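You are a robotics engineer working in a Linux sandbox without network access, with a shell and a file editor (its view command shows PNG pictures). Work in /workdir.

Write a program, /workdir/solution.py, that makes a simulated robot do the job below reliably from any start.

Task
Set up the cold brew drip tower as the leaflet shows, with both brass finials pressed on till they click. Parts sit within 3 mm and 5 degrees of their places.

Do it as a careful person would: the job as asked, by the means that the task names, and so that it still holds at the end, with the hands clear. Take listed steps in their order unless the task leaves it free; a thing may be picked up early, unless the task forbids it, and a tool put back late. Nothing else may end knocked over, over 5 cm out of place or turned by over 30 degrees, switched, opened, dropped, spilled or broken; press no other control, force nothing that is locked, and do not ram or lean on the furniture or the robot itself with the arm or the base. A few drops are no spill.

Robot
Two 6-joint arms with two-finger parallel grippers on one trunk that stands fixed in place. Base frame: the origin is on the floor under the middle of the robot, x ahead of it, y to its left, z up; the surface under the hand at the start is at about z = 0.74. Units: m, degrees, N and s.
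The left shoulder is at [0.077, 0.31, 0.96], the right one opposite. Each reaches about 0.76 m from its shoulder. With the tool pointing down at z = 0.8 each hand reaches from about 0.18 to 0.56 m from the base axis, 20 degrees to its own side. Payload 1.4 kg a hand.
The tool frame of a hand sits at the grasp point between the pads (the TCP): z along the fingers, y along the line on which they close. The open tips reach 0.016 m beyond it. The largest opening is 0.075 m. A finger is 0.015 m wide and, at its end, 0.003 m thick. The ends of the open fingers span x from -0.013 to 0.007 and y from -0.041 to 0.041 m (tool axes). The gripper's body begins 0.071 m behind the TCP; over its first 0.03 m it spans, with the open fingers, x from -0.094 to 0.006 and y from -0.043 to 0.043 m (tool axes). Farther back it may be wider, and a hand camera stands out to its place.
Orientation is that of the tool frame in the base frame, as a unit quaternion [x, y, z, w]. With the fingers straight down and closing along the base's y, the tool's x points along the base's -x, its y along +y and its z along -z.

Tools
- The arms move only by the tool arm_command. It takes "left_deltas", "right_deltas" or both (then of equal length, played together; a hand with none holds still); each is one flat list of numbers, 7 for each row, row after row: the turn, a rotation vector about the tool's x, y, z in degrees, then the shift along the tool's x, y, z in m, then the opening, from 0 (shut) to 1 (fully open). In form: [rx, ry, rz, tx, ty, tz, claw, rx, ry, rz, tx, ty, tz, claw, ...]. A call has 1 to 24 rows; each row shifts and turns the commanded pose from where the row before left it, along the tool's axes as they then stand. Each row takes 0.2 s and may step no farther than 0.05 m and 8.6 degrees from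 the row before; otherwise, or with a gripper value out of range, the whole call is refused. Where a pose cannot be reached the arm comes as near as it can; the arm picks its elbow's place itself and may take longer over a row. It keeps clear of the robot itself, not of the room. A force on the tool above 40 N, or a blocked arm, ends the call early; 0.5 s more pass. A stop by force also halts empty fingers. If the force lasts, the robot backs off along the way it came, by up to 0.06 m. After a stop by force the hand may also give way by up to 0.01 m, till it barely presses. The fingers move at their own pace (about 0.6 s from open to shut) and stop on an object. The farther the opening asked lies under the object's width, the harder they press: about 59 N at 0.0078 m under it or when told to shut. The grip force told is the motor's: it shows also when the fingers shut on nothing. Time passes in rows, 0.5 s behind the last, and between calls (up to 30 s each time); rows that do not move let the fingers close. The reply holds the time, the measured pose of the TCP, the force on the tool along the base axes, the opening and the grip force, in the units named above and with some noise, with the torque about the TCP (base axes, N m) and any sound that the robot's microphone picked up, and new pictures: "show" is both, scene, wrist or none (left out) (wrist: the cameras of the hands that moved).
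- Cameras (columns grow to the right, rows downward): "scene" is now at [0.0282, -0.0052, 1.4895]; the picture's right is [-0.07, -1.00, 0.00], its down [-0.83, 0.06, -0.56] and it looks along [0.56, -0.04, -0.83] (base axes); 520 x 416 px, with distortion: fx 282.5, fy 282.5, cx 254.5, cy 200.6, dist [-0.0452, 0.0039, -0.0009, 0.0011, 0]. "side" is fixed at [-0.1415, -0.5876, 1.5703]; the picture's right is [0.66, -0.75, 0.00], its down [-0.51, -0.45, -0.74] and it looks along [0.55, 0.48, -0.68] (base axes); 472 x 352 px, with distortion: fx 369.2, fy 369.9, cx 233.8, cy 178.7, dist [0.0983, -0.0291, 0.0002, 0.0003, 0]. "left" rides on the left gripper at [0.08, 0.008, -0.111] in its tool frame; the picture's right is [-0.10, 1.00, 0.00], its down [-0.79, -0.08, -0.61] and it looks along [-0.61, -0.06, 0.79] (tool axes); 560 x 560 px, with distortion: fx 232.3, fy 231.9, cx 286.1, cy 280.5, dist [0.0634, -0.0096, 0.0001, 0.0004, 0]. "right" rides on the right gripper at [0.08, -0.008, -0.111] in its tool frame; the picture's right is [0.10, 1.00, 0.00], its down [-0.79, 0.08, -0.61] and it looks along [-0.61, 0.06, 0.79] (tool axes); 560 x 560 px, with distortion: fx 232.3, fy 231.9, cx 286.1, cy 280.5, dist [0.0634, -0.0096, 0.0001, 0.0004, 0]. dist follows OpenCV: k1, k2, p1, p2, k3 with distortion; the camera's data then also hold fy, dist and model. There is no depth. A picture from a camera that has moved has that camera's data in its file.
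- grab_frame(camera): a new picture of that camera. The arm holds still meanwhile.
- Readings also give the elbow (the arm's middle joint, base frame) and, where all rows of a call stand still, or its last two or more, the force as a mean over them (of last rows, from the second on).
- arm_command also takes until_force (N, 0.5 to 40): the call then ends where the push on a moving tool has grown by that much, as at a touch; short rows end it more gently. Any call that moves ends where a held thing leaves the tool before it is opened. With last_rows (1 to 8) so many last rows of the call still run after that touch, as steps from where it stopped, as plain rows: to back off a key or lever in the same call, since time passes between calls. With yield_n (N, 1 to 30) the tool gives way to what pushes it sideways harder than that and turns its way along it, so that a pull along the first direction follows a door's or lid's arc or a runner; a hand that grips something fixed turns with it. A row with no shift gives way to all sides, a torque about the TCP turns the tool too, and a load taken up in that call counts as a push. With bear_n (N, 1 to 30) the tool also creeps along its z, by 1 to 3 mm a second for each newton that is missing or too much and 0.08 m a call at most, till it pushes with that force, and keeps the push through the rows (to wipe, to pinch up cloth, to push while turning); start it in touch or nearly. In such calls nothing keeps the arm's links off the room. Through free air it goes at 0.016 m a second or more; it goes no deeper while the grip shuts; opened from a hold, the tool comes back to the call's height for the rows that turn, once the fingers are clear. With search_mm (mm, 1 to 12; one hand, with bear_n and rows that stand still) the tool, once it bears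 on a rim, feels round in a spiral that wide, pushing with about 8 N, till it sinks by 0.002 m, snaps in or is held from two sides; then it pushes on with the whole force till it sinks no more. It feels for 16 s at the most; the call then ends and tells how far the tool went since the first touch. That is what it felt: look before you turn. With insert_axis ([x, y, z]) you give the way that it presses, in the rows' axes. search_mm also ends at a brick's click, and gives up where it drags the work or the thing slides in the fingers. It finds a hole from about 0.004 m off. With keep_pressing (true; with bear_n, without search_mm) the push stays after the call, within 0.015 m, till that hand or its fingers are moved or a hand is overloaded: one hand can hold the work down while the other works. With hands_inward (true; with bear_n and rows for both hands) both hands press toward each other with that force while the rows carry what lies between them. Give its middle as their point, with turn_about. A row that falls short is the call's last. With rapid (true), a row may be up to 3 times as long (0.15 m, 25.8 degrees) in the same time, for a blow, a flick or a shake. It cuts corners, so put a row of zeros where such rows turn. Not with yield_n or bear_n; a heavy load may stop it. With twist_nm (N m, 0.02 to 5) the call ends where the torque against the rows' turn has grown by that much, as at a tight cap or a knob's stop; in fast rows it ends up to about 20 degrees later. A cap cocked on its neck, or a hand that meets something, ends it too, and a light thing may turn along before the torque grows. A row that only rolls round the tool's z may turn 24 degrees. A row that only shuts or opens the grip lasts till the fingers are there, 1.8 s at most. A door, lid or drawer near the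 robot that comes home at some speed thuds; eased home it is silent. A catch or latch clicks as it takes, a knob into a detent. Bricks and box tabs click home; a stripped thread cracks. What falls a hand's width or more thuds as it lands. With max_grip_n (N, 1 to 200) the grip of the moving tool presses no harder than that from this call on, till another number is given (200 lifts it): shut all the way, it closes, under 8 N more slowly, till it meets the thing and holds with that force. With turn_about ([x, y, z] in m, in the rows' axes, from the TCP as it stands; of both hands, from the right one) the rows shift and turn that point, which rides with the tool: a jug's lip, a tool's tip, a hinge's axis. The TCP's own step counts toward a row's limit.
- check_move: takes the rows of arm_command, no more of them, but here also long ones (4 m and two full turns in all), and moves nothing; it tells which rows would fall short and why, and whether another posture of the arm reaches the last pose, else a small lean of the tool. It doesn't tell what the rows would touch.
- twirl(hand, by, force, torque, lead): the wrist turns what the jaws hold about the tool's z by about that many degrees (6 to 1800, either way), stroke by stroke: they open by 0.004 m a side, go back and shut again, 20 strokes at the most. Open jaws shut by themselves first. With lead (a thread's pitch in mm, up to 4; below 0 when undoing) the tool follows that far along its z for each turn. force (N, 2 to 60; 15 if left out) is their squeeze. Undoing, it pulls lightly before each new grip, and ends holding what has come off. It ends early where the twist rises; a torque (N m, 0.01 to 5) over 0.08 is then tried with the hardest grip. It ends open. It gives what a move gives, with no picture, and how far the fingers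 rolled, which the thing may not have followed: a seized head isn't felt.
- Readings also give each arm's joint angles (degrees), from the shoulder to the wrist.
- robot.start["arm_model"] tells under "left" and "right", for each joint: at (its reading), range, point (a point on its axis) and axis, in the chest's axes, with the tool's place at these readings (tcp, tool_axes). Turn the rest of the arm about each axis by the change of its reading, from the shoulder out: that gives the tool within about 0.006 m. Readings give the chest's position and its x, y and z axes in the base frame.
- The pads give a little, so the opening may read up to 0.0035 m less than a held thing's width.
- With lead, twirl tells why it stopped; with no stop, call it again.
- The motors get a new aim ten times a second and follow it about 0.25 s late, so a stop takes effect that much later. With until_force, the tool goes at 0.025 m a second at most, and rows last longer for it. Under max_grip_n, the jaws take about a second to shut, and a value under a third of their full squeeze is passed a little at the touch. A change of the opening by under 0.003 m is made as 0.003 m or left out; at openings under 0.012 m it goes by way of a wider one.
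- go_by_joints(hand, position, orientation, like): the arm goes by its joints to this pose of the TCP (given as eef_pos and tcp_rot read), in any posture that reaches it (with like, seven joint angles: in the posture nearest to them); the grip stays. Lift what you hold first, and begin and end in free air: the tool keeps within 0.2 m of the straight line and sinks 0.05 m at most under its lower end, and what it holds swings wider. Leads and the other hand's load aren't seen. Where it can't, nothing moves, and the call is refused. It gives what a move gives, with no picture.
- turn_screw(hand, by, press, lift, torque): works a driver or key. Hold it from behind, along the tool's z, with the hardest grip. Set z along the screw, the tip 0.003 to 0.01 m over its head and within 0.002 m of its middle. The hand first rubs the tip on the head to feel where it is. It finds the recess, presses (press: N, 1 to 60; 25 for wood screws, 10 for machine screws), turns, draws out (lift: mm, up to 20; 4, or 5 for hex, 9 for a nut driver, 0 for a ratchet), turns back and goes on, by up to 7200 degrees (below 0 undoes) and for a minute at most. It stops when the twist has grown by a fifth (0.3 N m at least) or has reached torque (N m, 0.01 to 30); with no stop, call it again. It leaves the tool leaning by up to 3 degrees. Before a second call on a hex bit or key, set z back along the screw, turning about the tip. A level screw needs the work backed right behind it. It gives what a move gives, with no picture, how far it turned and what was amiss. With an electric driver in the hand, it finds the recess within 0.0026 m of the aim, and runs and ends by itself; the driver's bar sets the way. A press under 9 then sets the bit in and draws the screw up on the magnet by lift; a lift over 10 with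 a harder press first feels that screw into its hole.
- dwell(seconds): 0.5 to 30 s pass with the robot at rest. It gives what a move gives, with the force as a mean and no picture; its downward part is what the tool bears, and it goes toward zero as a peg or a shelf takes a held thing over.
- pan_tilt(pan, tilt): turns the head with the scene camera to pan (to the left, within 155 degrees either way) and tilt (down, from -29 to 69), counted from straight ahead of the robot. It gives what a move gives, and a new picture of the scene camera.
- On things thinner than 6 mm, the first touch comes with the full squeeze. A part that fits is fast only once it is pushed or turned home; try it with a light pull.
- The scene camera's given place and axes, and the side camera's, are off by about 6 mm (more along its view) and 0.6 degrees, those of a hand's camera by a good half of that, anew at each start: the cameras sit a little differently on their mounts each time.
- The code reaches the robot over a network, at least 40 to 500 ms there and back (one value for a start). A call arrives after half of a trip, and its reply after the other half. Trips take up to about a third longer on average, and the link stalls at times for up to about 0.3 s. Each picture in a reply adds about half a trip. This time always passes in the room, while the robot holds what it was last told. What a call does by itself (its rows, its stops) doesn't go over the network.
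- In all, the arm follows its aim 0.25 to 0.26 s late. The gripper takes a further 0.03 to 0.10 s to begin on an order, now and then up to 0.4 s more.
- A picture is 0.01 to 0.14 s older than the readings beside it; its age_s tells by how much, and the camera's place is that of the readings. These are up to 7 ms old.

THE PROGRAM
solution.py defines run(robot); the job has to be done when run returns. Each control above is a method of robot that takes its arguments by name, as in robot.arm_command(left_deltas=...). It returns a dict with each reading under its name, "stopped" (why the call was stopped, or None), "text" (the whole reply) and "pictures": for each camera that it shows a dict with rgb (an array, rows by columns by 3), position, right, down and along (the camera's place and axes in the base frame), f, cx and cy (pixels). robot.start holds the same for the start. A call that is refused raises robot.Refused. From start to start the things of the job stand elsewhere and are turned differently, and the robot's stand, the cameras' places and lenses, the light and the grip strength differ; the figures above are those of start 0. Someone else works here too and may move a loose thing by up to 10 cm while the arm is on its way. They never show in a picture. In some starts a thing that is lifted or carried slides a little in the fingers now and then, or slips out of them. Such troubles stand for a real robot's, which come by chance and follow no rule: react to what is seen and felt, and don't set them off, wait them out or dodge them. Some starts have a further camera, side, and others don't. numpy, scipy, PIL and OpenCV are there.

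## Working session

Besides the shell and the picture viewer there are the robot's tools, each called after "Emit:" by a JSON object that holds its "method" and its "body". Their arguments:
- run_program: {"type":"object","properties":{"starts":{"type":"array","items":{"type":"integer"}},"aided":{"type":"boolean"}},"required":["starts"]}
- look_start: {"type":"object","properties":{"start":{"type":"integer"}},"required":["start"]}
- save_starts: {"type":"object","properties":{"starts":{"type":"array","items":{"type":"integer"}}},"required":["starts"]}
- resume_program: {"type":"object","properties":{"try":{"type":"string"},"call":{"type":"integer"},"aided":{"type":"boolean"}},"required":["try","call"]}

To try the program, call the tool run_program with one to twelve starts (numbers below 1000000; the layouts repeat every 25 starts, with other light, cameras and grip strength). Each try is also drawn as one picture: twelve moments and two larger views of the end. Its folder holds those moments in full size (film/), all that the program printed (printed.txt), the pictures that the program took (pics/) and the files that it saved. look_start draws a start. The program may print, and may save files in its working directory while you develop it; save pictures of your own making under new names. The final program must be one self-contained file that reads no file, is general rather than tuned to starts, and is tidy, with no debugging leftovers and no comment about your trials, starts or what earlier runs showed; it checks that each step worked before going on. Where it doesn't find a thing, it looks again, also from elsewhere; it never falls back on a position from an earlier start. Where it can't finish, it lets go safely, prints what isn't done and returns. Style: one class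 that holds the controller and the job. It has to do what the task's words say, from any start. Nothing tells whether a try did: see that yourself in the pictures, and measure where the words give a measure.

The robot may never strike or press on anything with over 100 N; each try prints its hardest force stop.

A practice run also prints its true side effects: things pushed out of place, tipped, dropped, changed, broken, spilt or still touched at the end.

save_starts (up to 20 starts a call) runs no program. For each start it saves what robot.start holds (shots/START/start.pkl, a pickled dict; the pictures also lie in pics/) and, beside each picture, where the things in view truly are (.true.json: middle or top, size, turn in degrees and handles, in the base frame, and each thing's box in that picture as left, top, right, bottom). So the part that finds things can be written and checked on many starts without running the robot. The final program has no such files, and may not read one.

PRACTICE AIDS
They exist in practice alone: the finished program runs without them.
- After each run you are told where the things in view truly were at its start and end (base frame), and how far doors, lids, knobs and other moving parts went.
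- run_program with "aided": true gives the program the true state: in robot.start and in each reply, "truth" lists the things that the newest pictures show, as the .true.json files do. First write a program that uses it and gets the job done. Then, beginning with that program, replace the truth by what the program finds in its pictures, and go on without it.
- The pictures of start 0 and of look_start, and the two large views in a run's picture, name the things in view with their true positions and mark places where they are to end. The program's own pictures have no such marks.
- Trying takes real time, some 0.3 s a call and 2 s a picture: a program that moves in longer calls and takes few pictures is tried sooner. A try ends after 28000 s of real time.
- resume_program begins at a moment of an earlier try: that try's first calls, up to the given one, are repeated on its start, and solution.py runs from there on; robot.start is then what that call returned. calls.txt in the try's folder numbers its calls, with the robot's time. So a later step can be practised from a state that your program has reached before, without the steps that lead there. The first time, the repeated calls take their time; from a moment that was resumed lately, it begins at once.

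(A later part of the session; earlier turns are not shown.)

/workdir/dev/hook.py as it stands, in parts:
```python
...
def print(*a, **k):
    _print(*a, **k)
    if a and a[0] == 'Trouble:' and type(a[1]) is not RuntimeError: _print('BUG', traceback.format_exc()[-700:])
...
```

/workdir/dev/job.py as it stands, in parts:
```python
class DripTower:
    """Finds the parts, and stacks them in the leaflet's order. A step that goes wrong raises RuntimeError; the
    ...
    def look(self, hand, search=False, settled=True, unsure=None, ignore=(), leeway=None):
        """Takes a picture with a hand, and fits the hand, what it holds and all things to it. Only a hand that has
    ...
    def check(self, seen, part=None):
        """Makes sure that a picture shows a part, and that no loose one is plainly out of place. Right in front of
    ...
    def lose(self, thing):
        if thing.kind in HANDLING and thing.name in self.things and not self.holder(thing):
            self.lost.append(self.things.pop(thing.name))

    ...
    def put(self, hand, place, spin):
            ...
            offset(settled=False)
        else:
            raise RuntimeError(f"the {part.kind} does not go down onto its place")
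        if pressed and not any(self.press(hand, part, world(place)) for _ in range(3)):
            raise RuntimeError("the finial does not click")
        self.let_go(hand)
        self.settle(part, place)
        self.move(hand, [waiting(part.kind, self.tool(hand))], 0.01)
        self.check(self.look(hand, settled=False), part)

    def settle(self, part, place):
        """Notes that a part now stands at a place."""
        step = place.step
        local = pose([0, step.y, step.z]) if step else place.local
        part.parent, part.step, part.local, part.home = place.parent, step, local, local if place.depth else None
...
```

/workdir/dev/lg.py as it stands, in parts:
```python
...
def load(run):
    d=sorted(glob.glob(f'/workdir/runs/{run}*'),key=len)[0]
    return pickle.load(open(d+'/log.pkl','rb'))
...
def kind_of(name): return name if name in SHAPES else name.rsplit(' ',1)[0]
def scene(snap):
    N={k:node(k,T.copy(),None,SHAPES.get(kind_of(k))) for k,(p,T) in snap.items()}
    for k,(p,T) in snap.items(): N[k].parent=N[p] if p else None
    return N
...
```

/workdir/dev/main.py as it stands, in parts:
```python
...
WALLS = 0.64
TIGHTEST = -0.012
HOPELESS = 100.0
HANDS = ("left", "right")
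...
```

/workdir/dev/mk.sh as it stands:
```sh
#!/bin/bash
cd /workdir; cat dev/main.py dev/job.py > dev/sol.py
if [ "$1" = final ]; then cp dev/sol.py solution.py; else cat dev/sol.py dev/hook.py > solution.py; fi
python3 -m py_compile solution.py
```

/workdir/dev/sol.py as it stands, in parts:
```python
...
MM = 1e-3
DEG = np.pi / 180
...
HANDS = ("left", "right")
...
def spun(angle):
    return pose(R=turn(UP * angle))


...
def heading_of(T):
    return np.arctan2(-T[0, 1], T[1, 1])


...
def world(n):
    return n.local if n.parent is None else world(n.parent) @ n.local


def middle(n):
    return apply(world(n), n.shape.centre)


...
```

```bash
cd /workdir && grep -m1 -A36 "PLAN.*long" runs/028_start115/printed.txt | cut -c1-200 | tail -31 | grep look;  grep -A42 "PLAN.*filter" runs/028_start115/printed.txt | cut -c1-200 | grep look | tail -22 | head -16; grep -A16 "PLAN.*lid" runs/028_start118/printed.txt | cut -c1-200 | tail -12
```

```text
 #52 look l scene 0.77 dhand 6.7 4.0 -4.8 long pillar 0 m 0.76/125 slid -0.0 -0.0 -0.0 0.1 0.2 -0.1 at 9.7 -69.5 68.6 tilt 0.7 -1.2 | true mid 11 -71 foot 69 tilt 1 cpu 0.8
 #54 look l scene 0.78 dhand 0.6 -0.1 0.4 long pillar 0 m 0.79/150 slid -0.1 -0.0 -0.0 -0.0 0.2 0.0 at -0.3 -74.6 43.0 tilt -0.1 -0.3 | true mid -1 -75 foot 43 tilt 0 cpu 0.8
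 #56 look l scene 0.78 dhand -0.4 0.5 -0.3 long pillar 0 m 0.79/132 slid -0.0 0.0 0.0 0.0 -0.1 -0.0 at -0.3 -75.5 33.7 tilt -0.4 -0.1 | true mid -1 -76 foot 34 tilt 1 cpu 0.7
 #58 look l scene 0.78 dhand -0.6 -0.9 2.2 long pillar 0 m 0.79/129 slid 0.1 -0.0 0.0 0.0 0.1 -0.1 at -0.2 -75.5 32.7 tilt -0.4 -0.1 | true mid -1 -76 foot 33 tilt 1 cpu 0.7
 #60 look l scene 0.79 dhand -0.4 -0.4 -2.2 long pillar 0 m 0.79/140 slid -0.0 -0.0 -0.0 -0.0 0.0 0.0 at 0.2 -75.7 37.4 tilt -0.3 -0.3 | true mid 0 -76 foot 37 tilt 0 cpu 0.7
 #62 look l scene 0.78 dhand 1.0 1.1 -0.8 long pillar 0 m 0.77/139 slid -0.0 -0.0 0.0 0.0 0.2 -0.0 at 0.9 -72.9 41.3 tilt 0.6 0.1 | true mid 2 -72 foot 41 tilt 1 cpu 0.7
 #64 look l scene 0.78 dhand 0.5 -0.2 1.8 long pillar 0 m 0.77/154 slid 0.0 0.0 -0.0 0.0 -0.3 -0.1 at -0.8 -75.6 43.0 tilt 0.2 0.4 | true mid -1 -75 foot 43 tilt 1 cpu 0.1
 #66 look l scene 0.78 dhand 0.1 0.1 -0.4 long pillar 0 m 0.78/147 slid -0.0 0.0 -0.0 -0.0 0.1 0.0 at -0.1 -75.3 41.0 tilt 0.0 -0.1 | true mid -1 -75 foot 41 tilt 0 cpu 0.1
 #68 look l scene 0.79 dhand -1.2 -0.1 -0.0 long pillar 0 m 0.78/126 slid 0.0 0.0 0.0 0.0 -0.0 -0.0 at -0.3 -75.8 32.8 tilt -0.1 0.1 | true mid 0 -76 foot 33 tilt 0 cpu 0.1
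 #70 look l scene 0.79 dhand 0.1 -0.5 1.5 long pillar 0 m 0.77/127 slid 0.2 0.0 -0.0 0.1 0.2 -0.1 at 0.1 -76.3 32.5 tilt 0.3 0.2 | true mid 0 -76 foot 33 tilt 0 cpu 0.1
 #72 look l scene 0.78 dhand 0.6 0.9 -3.0 long pillar 0 m 0.76/140 slid 0.0 0.0 -0.0 -0.0 0.1 0.1 at -0.4 -74.7 37.2 tilt 0.4 -0.3 | true mid 0 -75 foot 37 tilt 1 cpu 0.2
 #74 look l scene 0.78 dhand 0.3 -0.6 0.9 long pillar 0 m 0.78/142 slid -0.2 -0.0 -0.0 -0.0 0.6 0.0 at -1.2 -72.7 40.7 tilt 0.2 -0.7 | true mid -1 -73 foot 41 tilt 0 cpu 0.1
 #76 look l scene 0.78 dhand -0.1 0.0 0.5 long pillar 0 m 0.79/147 slid -0.0 -0.0 -0.0 0.0 0.0 -0.0 at 0.0 -74.4 42.9 tilt 0.0 -0.3 | true mid 0 -75 foot 43 tilt 0 cpu 0.2
 #78 look l scene 0.78 dhand -0.6 0.0 0.1 long pillar 0 m 0.79/118 slid 0.0 -0.0 0.0 0.0 -0.0 -0.1 at -0.7 -74.3 30.4 tilt 0.1 -0.2 | true mid -1 -75 foot 31 tilt 0 cpu 0.2
 #80 look l scene 0.77 dhand -0.6 -0.1 0.3 long pillar 0 m 0.81/111 slid 0.0 -0.0 0.0 0.0 0.0 -0.0 at -0.7 -74.3 26.3 tilt 0.2 -0.3 | true mid -1 -75 foot 26 tilt 0 cpu 0.2
 #82 look l scene 0.78 dhand 0.6 0.4 0.1 long pillar 0 m 0.80/107 slid 0.0 -0.0 0.0 0.0 -0.0 -0.0 at -0.7 -74.3 22.5 tilt 0.2 -0.3 | true mid 0 -75 foot 22 tilt 0 cpu 0.2
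 #87 look l scene 0.78 dhand -1.5 -1.0 -2.6 long pillar 0 m 0.82/154 at -0.7 -75.0 21.9 tilt 0.0 0.1 | true mid 0 -75 foot 22 tilt 0 cpu 0.2
 #91 look l scene 0.92 dhand 0.5 -0.4 0.2 long pillar 1 m 0.88/192 cpu 0.6
 #93 look l scene 0.93 dhand 0.9 -0.3 0.1 long pillar 1 m 0.94/185 cpu 0.7
 #205 look r scene 0.82 dhand 0.8 0.5 0.0 filter 8 m 0.86/135 cpu 0.1
 #209 look r scene 0.81 dhand -0.0 1.3 -0.8 filter 8 m 0.84/123 slid 0.2 0.1 0.1 0.3 -0.4 -0.2 cpu 0.1
 #212 look r scene 0.78 dhand -1.3 2.2 0.2 filter 8 m 0.86/123 slid -0.1 0.1 -0.1 -0.0 0.2 -0.0 at -3.2 1.7 221.1 tilt 0.2 0.4 | true mid -2 0 foot 220 tilt 1 cpu 0.2
 #214 look r scene 0.79 dhand 0.2 -0.7 -0.4 filter 8 m 0.88/123 slid -0.0 0.0 0.0 0.0 0.0 -0.0 at 1.4 0.1 184.5 tilt 0.1 0.1 | true mid 3 -1 foot 184 tilt 0 cpu 0.2
 #216 look r scene 0.79 dhand -0.4 0.1 0.7 filter 8 m 0.87/123 slid 0.0 0.0 0.0 0.0 -0.0 -0.0 at 0.8 0.5 187.5 tilt -0.2 0.1 | true mid 2 -0 foot 187 tilt 0 cpu 0.2
 #218 look r scene 0.80 dhand -0.0 0.8 -0.2 filter 8 m 0.90/123 slid 0.0 0.0 -0.0 0.0 -0.0 -0.0 at 0.3 0.3 177.6 tilt 0.0 0.1 | true mid 2 -1 foot 177 tilt 1 cpu 0.2
 #220 look r scene 0.80 dhand -0.1 -0.2 -0.2 filter 8 m 0.81/60 slid -0.0 -0.1 0.0 -0.1 -0.0 0.1 at 0.6 0.6 172.0 tilt 0.0 -0.1 | true mid 2 -0 foot 171 tilt 1 cpu 0.2
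 #222 look r scene 0.80 dhand 0.6 -0.6 0.4 filter 8 m 0.82/55 slid 0.0 0.0 0.0 0.0 0.0 -0.0 at 0.5 0.4 165.8 tilt 0.0 -0.1 | true mid 2 -0 foot 165 tilt 1 cpu 0.2
 #224 look r scene 0.80 dhand -0.1 -0.3 -0.2 filter 8 m 0.83/48 slid -0.1 -0.0 -0.0 -0.0 0.0 0.0 at -0.2 0.6 158.8 tilt 0.0 0.1 | true mid 1 -0 foot 158 tilt 0 cpu 0.2
 #226 look r scene 0.80 dhand -0.7 1.0 0.2 filter 8 m 0.84/44 slid -0.0 -0.0 -0.0 0.0 0.0 -0.0 at 0.2 0.6 154.1 tilt -0.1 0.2 | true mid 1 -0 foot 153 tilt 0 cpu 0.2
 #228 look r scene 0.80 dhand 0.0 0.1 -0.3 filter 8 m 0.82/38 slid -0.0 0.0 -0.0 0.0 -0.0 -0.0 at -1.2 0.6 148.6 tilt 0.2 -0.2 | true mid 0 0 foot 148 tilt 1 cpu 0.2
 #230 look r scene 0.82 dhand 0.5 -1.0 0.4 filter 8 m 0.81/34 slid 0.0 -0.0 -0.0 -0.0 0.0 0.0 at 0.1 -0.3 143.5 tilt -0.0 0.1 | true mid 1 -1 foot 143 tilt 0 cpu 0.2
 #232 look r scene 0.81 dhand 0.3 -0.1 -0.0 filter 8 m 0.85/28 slid -0.0 -0.0 -0.0 0.0 0.0 -0.0 at 1.0 -0.6 138.0 tilt 0.1 -0.1 | true mid 2 -0 foot 137 tilt 0 cpu 0.2
 #234 look r scene 0.81 dhand -0.2 -0.2 -0.2 filter 8 m 0.85/24 slid 0.0 -0.0 0.0 0.0 0.0 -0.0 at 0.9 -0.7 134.0 tilt 0.0 -0.1 | true mid 2 -0 foot 133 tilt 0 cpu 0.2
 #236 look r scene 0.82 dhand 0.2 -0.9 0.1 filter 8 m 0.86/19 slid 0.0 0.0 0.0 -0.0 -0.0 0.0 at 0.1 -0.5 127.9 tilt 0.1 -0.1 | true mid 1 -0 foot 127 tilt 1 cpu 0.2
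 #238 look r scene 0.81 dhand 0.2 -0.1 0.0 filter 8 m 0.88/17 slid 0.0 -0.0 0.0 0.0 0.0 -0.0 at 0.1 0.1 126.5 tilt 0.0 -0.1 | true mid 1 -0 foot 126 tilt 0 cpu 0.2
 #419 look r scene 0.93 dhand -0.2 0.7 -0.3 lid 10 m 0.65/98 slid -0.5 0.1 1.0 -0.3 0.1 0.2 cpu 0.1
 #422 look r scene 0.67 dhand -0.1 0.0 0.2 lid 10 m 0.74/99 slid -0.0 -0.0 0.1 0.0 0.0 -0.0 at -1.1 -1.3 361.7 tilt 0.0 0.5 | true mid -2 -1 foot 360 tilt 1 cpu 0.2
 #424 look r scene 0.71 dhand 0.2 0.2 -1.0 lid 10 m 0.76/98 slid 0.0 -0.1 0.0 -0.0 -0.1 0.0 at 1.3 0.7 327.7 tilt 0.1 -0.2 | true mid 1 0 foot 328 tilt 0 cpu 0.2
 #426 look r scene 0.71 dhand 0.3 -0.3 0.1 lid 10 m 0.75/98 slid -0.0 0.1 -0.0 0.0 -0.0 -0.0 at 0.4 0.2 329.4 tilt 0.1 -0.1 | true mid 0 0 foot 330 tilt 0 cpu 0.2
 #428 look r scene 0.71 dhand -0.2 0.3 -0.0 lid 10 m 0.75/99 slid -0.0 0.0 -0.0 0.1 0.2 -0.0 at -0.0 -0.3 329.2 tilt -0.3 0.2 | true mid -1 -0 foot 329 tilt 0 cpu 0.2
  #429 t780.5 right {'until_force': 15} F [3.2, 1.5, 2.2] open 16.7 grip 54.5 stop None []
 #430 look r scene 0.72 dhand -0.2 0.6 0.1 lid 10 m 0.73/71 slid 0.0 -0.0 0.0 0.0 0.1 -0.0 at -0.7 0.3 319.7 tilt -0.1 0.3 | true mid -2 -0 foot 320 tilt 0 cpu 0.2
  #431 t782.2 right {'until_force': 15} F [2.2, 1.5, 2.0] open 16.7 grip 55.1 stop None []
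 #432 look r scene 0.71 dhand 0.0 0.5 -0.1 lid 10 m 0.78/70 slid 0.0 -0.2 0.0 -0.1 -0.1 0.1 at -0.6 0.5 318.3 tilt 0.1 -0.1 | true mid -2 1 foot 318 tilt 0 cpu 0.2
  #433 t784.2 right {'max_grip_n': 6} F [3.4, 1.3, 1.4] open 17.1 grip 8.4 stop None []
  #434 t785.4 right {} F [0.6, -0.2, -1.0] open 21.3 grip 0.1 stop None []
  #435 t786.9 right {} F [0.3, 0.7, -0.4] open 40.3 grip 0.0 stop None []
```

```bash
cd /workdir && cat > dev/t_rel.py <<'E'
import sys; sys.path.insert(0,'/workdir/dev')
from lg import *
K={'plate':'holder plate','carafe':'small carafe','filter':'stem filter','lid':'chamber lid','finial':'brass finial'}
rows={}
for run in [r.split('/')[-1] for a in sys.argv[1:] for r in sorted(glob.glob(f'/workdir/runs/{a}*'))]:
    try: L=load(run)
    except FileNotFoundError: continue
    ls=[l for l in L if l['type']=='look']; b=[t for t in L[0]['rep']['truth'] if t['name']=='drip tower base'][0]
    for a,c in zip(ls,ls[1:]):
        p=a['part']
        if p and p==c['part'] and p in a['after'] and p in c['after'] and a['after'][p][0] in HANDS and c['after'][p][0]=='base':
            k=kind_of(p)
            if k not in ('filter','lid','carafe','grounds chamber','water chamber'): continue
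            out=[]; N=scene(a['after']); R=spun(heading_of(N[a['hand']].local))[:3,:3]
            for l in (a,c):
                N=scene(l['after']); est=(middle(N[p])-world(N['base'])[:3,3])@R/MM
                t=[t for t in l['truth'] if t['name']==K.get(k,k)]; bb=([t for t in l['truth'] if t['name']=='drip tower base']+[b])[0]
                tru=(np.array(t[0]['centre'])-bb['centre'])@R/MM if t else [np.nan]*3
                out+=[*est[:2],*tru[:2]]
            N=scene(a['after']); out+=list((world(N[p])[:3,2]@R)[:2]/DEG)+[(world(N[p])[2,3]-world(scene(c['after'])[p])[2,3])/MM]
            rows.setdefault(k,[]).append(out)
np.set_printoptions(precision=2)
print('held est(fwd,left) held true | free est, free true | held tilt | height')
for k,v in rows.items(): v=np.array(v); print(f'{k:16s}',len(v),np.nanmean(v,0),'\n                 sd ',np.nanstd(v,0))
E
python3 dev/t_rel.py 025 027 028
```

```text
held est(fwd,left) held true | free est, free true | held tilt | height
carafe           36 [-0.02  0.35  0.38  0.29 -0.18 -0.    0.47  0.28  0.43  0.07  0.6 ] 
                 sd  [0.44 0.5  0.55 0.6  0.12 0.32 0.55 0.49 0.27 0.16 0.46]
grounds chamber  35 [ 0.04  0.13  0.4   0.01  0.28  0.1   0.41 -0.09  0.02  0.02  0.73] 
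                 sd  [0.64 0.34 1.05 0.56 0.48 0.41 0.76 0.58 0.23 0.14 0.56]
filter           35 [ 0.36 -0.1   0.61 -0.13  0.75 -0.01  0.63 -0.14 -0.09  0.08  0.99] 
                 sd  [0.48 0.52 0.68 0.61 0.78 0.51 0.78 0.58 0.16 0.12 0.61]
water chamber    33 [ 0.3   0.66  0.75  0.41  0.25  0.35  0.6   0.26 -0.08 -0.02  0.97] 
                 sd  [0.5  0.53 0.9  0.68 0.53 0.48 0.79 0.66 0.24 0.13 0.41]
lid              33 [ 0.21  0.34  0.07  0.63 -1.02  0.4   0.11  0.53 -0.18 -0.08  0.87] 
                 sd  [0.57 0.53 0.86 0.63 0.48 0.53 0.77 0.71 0.31 0.12 0.58]
```

```bash
cd /workdir && python3 - <<'E'
def sub(path, a, b):
    s=open(path).read(); assert s.count(a)==1,(path,a,s.count(a)); open(path,'w').write(s.replace(a,b))
M,J='dev/main.py','dev/job.py'
sub(M,'TIGHTEST = -0.012\n','TOLERANCE = 0.003\nTIGHTEST = -0.012\n')
sub(J,'''        self.check(self.look(hand, settled=False), part)

    def settle''','''        self.check(self.look(hand, settled=False), part)
        if place.step and np.linalg.norm((part.local - part.home)[:3, 3]) > TOLERANCE:
            self.lose(part)
            raise RuntimeError(f"the {part.kind} sits too far from its place")

    def settle''')
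E
dev/mk.sh; grep -n "REVIEW\|PLAN" runs/028_start112/printed.txt | sed -n 9,14p
cat >> solution.py <<'E'

_ONCE = {'filter': 1, 'lid': 1, 'water chamber': 1}
_put0 = DripTower.put
def _put1(self, hand, place, spin):
    global TOLERANCE
    kind = self.arms[hand].held.kind
    TOLERANCE = 0.0 if _ONCE.get(kind) else 0.003
    return _put0(self, hand, place, spin)
DripTower.put = _put1
_admit0 = DripTower.admit
def _admit1(self, part, found):
    if _ONCE.get(part.kind) and TOLERANCE == 0:
        _ONCE[part.kind] = 0
        self.open_steps = lambda: []
        _admit0(self, part, found)
        del self.open_steps
    else:
        _admit0(self, part, found)
DripTower.admit = _admit1
E
```

```text
85:REVIEW #131 lost []
86:PLAN #133 t212.0 grounds chamber 7 right pitch 40 at 0 0 50 az 11->29 to seat cost 0.4 cpu 0.8
111:REVIEW #169 lost []
112:PLAN #171 t266.1 filter 8 right pitch 40 at 0 0 71 az -3->29 to seat cost 2.2 cpu 1.1
144:REVIEW #211 lost []
145:PLAN #213 t317.1 short pillar 2 left pitch 45 at 0 0 58 az -9->-41 to seat cost 0.0 cpu 1.4
```

```bash
cd /workdir && echo "028_start112 169" > dev/resume.txt; sed -n 168,171p runs/028_start112/calls.txt | cut -c1-100
```

```text
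168 262.4 s arm_command
169 262.4 s grab_frame
170 266.1 s arm_command
171 266.1 s grab_frame
```

Emit:
{"method": "resume_program", "body": {"try": "028_start112", "call": 169, "aided": true}}

```text
start 112: the program ran to its end; ended at 874 s after 427 calls; force stops 0; side effects: none; picture: runs/029_start112/film.png
truly, at the start (base frame, m): drip tower base middle [0.487, -0.025, 0.758], turned -91.0 degrees; long pillar middle [0.615, 0.32, 0.812], turned -90.0 degrees; long pillar middle [0.615, 0.26, 0.812], turned -90.0 degrees; holder plate middle [0.405, 0.23, 0.761], turned -90.0 degrees; short pillar middle [0.615, 0.2, 0.8], turned -90.0 degrees; short pillar middle [0.615, 0.14, 0.8], turned -90.0 degrees; holder plate middle [0.52, 0.23, 0.761], turned -90.0 degrees; small carafe middle [0.593, -0.343, 0.786], turned -94.0 degrees; grounds chamber middle [0.507, -0.212, 0.774], turned -94.0 degrees; stem filter middle [0.501, -0.297, 0.783], turned -94.0 degrees; water chamber middle [0.601, -0.223, 0.803], turned -94.0 degrees; chamber lid middle [0.495, -0.379, 0.76], turned -94.0 degrees; brass finial middle [0.429, -0.247, 0.758], turned -94.0 degrees; brass finial middle [0.424, -0.326, 0.758], turned -94.0 degrees; tower frame tray middle [0.5, 0.23, 0.748], turned -90.0 degrees; tower glass tray middle [0.521, -0.293, 0.762], turned -94.0 degrees
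truly, at the end (base frame, m): drip tower base middle [0.487, -0.025, 0.758], turned -91.0 degrees; long pillar middle [0.486, -0.1, 0.83], turned -127.0 degrees; long pillar middle [0.489, 0.05, 0.83], turned -115.0 degrees; holder plate middle [0.487, -0.025, 0.982], turned -91.0 degrees; short pillar middle [0.486, -0.1, 0.943], turned -120.0 degrees; short pillar middle [0.489, 0.049, 0.943], turned -105.0 degrees; holder plate middle [0.487, -0.025, 0.882], turned -91.0 degrees; small carafe middle [0.488, -0.025, 0.804], turned -56.0 degrees; grounds chamber middle [0.488, -0.024, 0.891], turned -73.0 degrees; stem filter middle [0.487, -0.024, 0.904], turned -70.0 degrees; water chamber middle [0.487, -0.025, 1.006], turned -72.0 degrees; chamber lid middle [0.486, -0.025, 1.072], turned -63.0 degrees; brass finial middle [0.486, -0.1, 1.002], turned -70.0 degrees; brass finial middle [0.489, 0.049, 1.002], turned -51.0 degrees; tower frame tray middle [0.5, 0.23, 0.748], turned -90.0 degrees; tower glass tray middle [0.521, -0.293, 0.762], turned -94.0 degrees
```

```bash
cd /workdir && python3 dev/sumry.py 029 | cut -c1-220; grep "PLAN\|REST" runs/029_start112/printed.txt | cut -c1-140; tail -22 solution.py | head -5
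```

```text
029_start112  fiR40:24 fiR40:19 shL45:13 shL45:11 plL32:14 fiR45:13 fiR45:18 waR50:16 waR50:11 liR45:14 liR50:11 snaps 2
     #222 Trouble: the filter sits too far from its place
        search 43 candidates worth 0.66 mean 0.94 cpu 2 499 -21 865
      FOUND #230 filter 8 at 498 -21 905 tilt 1 top toward -175 worth 0.66 seated False | true ([0.488, -0.025, 0.905], 0, -62.0) rel 0 0 -0
     #492 Trouble: the water chamber sits too far from its place
        search 88 candidates worth 0.71 mean 0.75 cpu 5 498 -20 949
      FOUND #500 water chamber 9 at 498 -20 1006 tilt 1 top toward -12 worth 0.71 seated False | true ([0.488, -0.025, 1.006], 0, -72.0) rel 0 2 0
     #559 Trouble: the lid sits too far from its place
        search 56 candidates worth 0.79 mean 0.88 cpu 3 497 -22 1056
      FOUND #567 lid 10 at 497 -22 1072 tilt 0 top toward 53 worth 0.79 seated False | true ([0.487, -0.025, 1.072], 0, -59.0) rel -0 0 0
      #242 filter 8 slid [0.  0.1 0.1] [ 0.3  2.1 -0.3]
      #473 water chamber 9 slid [ 6.3 -0.1  4.8] [-0.1 -0.7  0.1]
PLAN #172 t267.0 filter 8 right pitch 40 at 0 0 71 az -3->29 to seat cost 2.2 cpu 0.9
PLAN #230 t343.5 filter 8 right pitch 40 at 0 0 71 az 35->29 to seat cost 4.2 cpu 1.0
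PLAN #275 t395.6 short pillar 2 left pitch 45 at 0 0 58 az -11->-41 to seat cost 0.0 cpu 1.2
PLAN #309 t449.5 short pillar 3 left pitch 45 at 0 0 58 az -16->-31 to seat cost 0.0 cpu 0.3
PLAN #339 t491.3 plate 4 left pitch 32 at 0 58 6 az 0->-1 to seat cost 6.7 cpu 1.7
PLAN #375 t543.5 finial 12 right pitch 45 at 0 0 13 az -5->39 to seat cost 6.0 cpu 1.5
PLAN #412 t597.7 finial 11 right pitch 45 at 0 0 13 az 4->29 to seat cost 6.1 cpu 0.8
PLAN #459 t660.0 water chamber 9 right pitch 50 at 0 0 100 az 5->29 to seat cost 0.1 cpu 1.5
PLAN #500 t727.6 water chamber 9 right pitch 50 at 0 0 100 az 28->29 to seat cost 0.1 cpu 0.0
PLAN #529 t769.2 lid 10 right pitch 45 at 0 0 26 az -6->29 to seat cost 1.1 cpu 2.0
PLAN #567 t833.9 lid 10 right pitch 50 at 0 0 26 az 33->29 to seat cost 2.0 cpu 0.1
    finally:
        pickle.dump(LOG, open('log.pkl', 'wb'))
        print('cpu', round(time.process_time()), 'calls', spy.n); print(' ' * 2500)

_ONCE = {'filter': 1, 'lid': 1, 'water chamber': 1}
```

```bash
cd /workdir && rm -f dev/resume.txt && cp dev/main.py dev/main_029.py && cp dev/job.py dev/job_029.py && dev/mk.sh final && md5sum solution.py && wc -l solution.py && grep -n "truth\|open(\|pickle\|_ONCE\|^class \|print(" solution.py; awk 'length>120' solution.py | wc -l; tail -4 solution.py; ls runs | sed 's/.*start//' | sort -n | uniq | tail -5
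python3 - <<'E'
import ast,re
src=open('/workdir/solution.py').read(); t=ast.parse(src)
names=[n.name for n in ast.walk(t) if isinstance(n,ast.FunctionDef)]+[x.id for n in t.body if isinstance(n,ast.Assign) for x in ast.walk(n.targets[0]) if isinstance(x,ast.Name)]+[a.asname or a.name for n in t.body if isinstance(n,(ast.Import,ast.ImportFrom)) for a in n.names]
print('unused:',[n for n in set(names) if len(re.findall(r'\b'+n+r'\b',src))<2])
E
```

```text
0f453074d1f1523ccf87f432cc632f29  solution.py
1819 solution.py
880:class DripTower:
1789:        print("Not done:", ", ".join(step.kind for step in STEPS if not self.placed(step)))
1794:                print("Trouble:", trouble)
1811:                print("Trouble:", trouble)
0


def run(robot):
    DripTower(robot).build()
119
120
121
122
123
unused: ['__init__']
```

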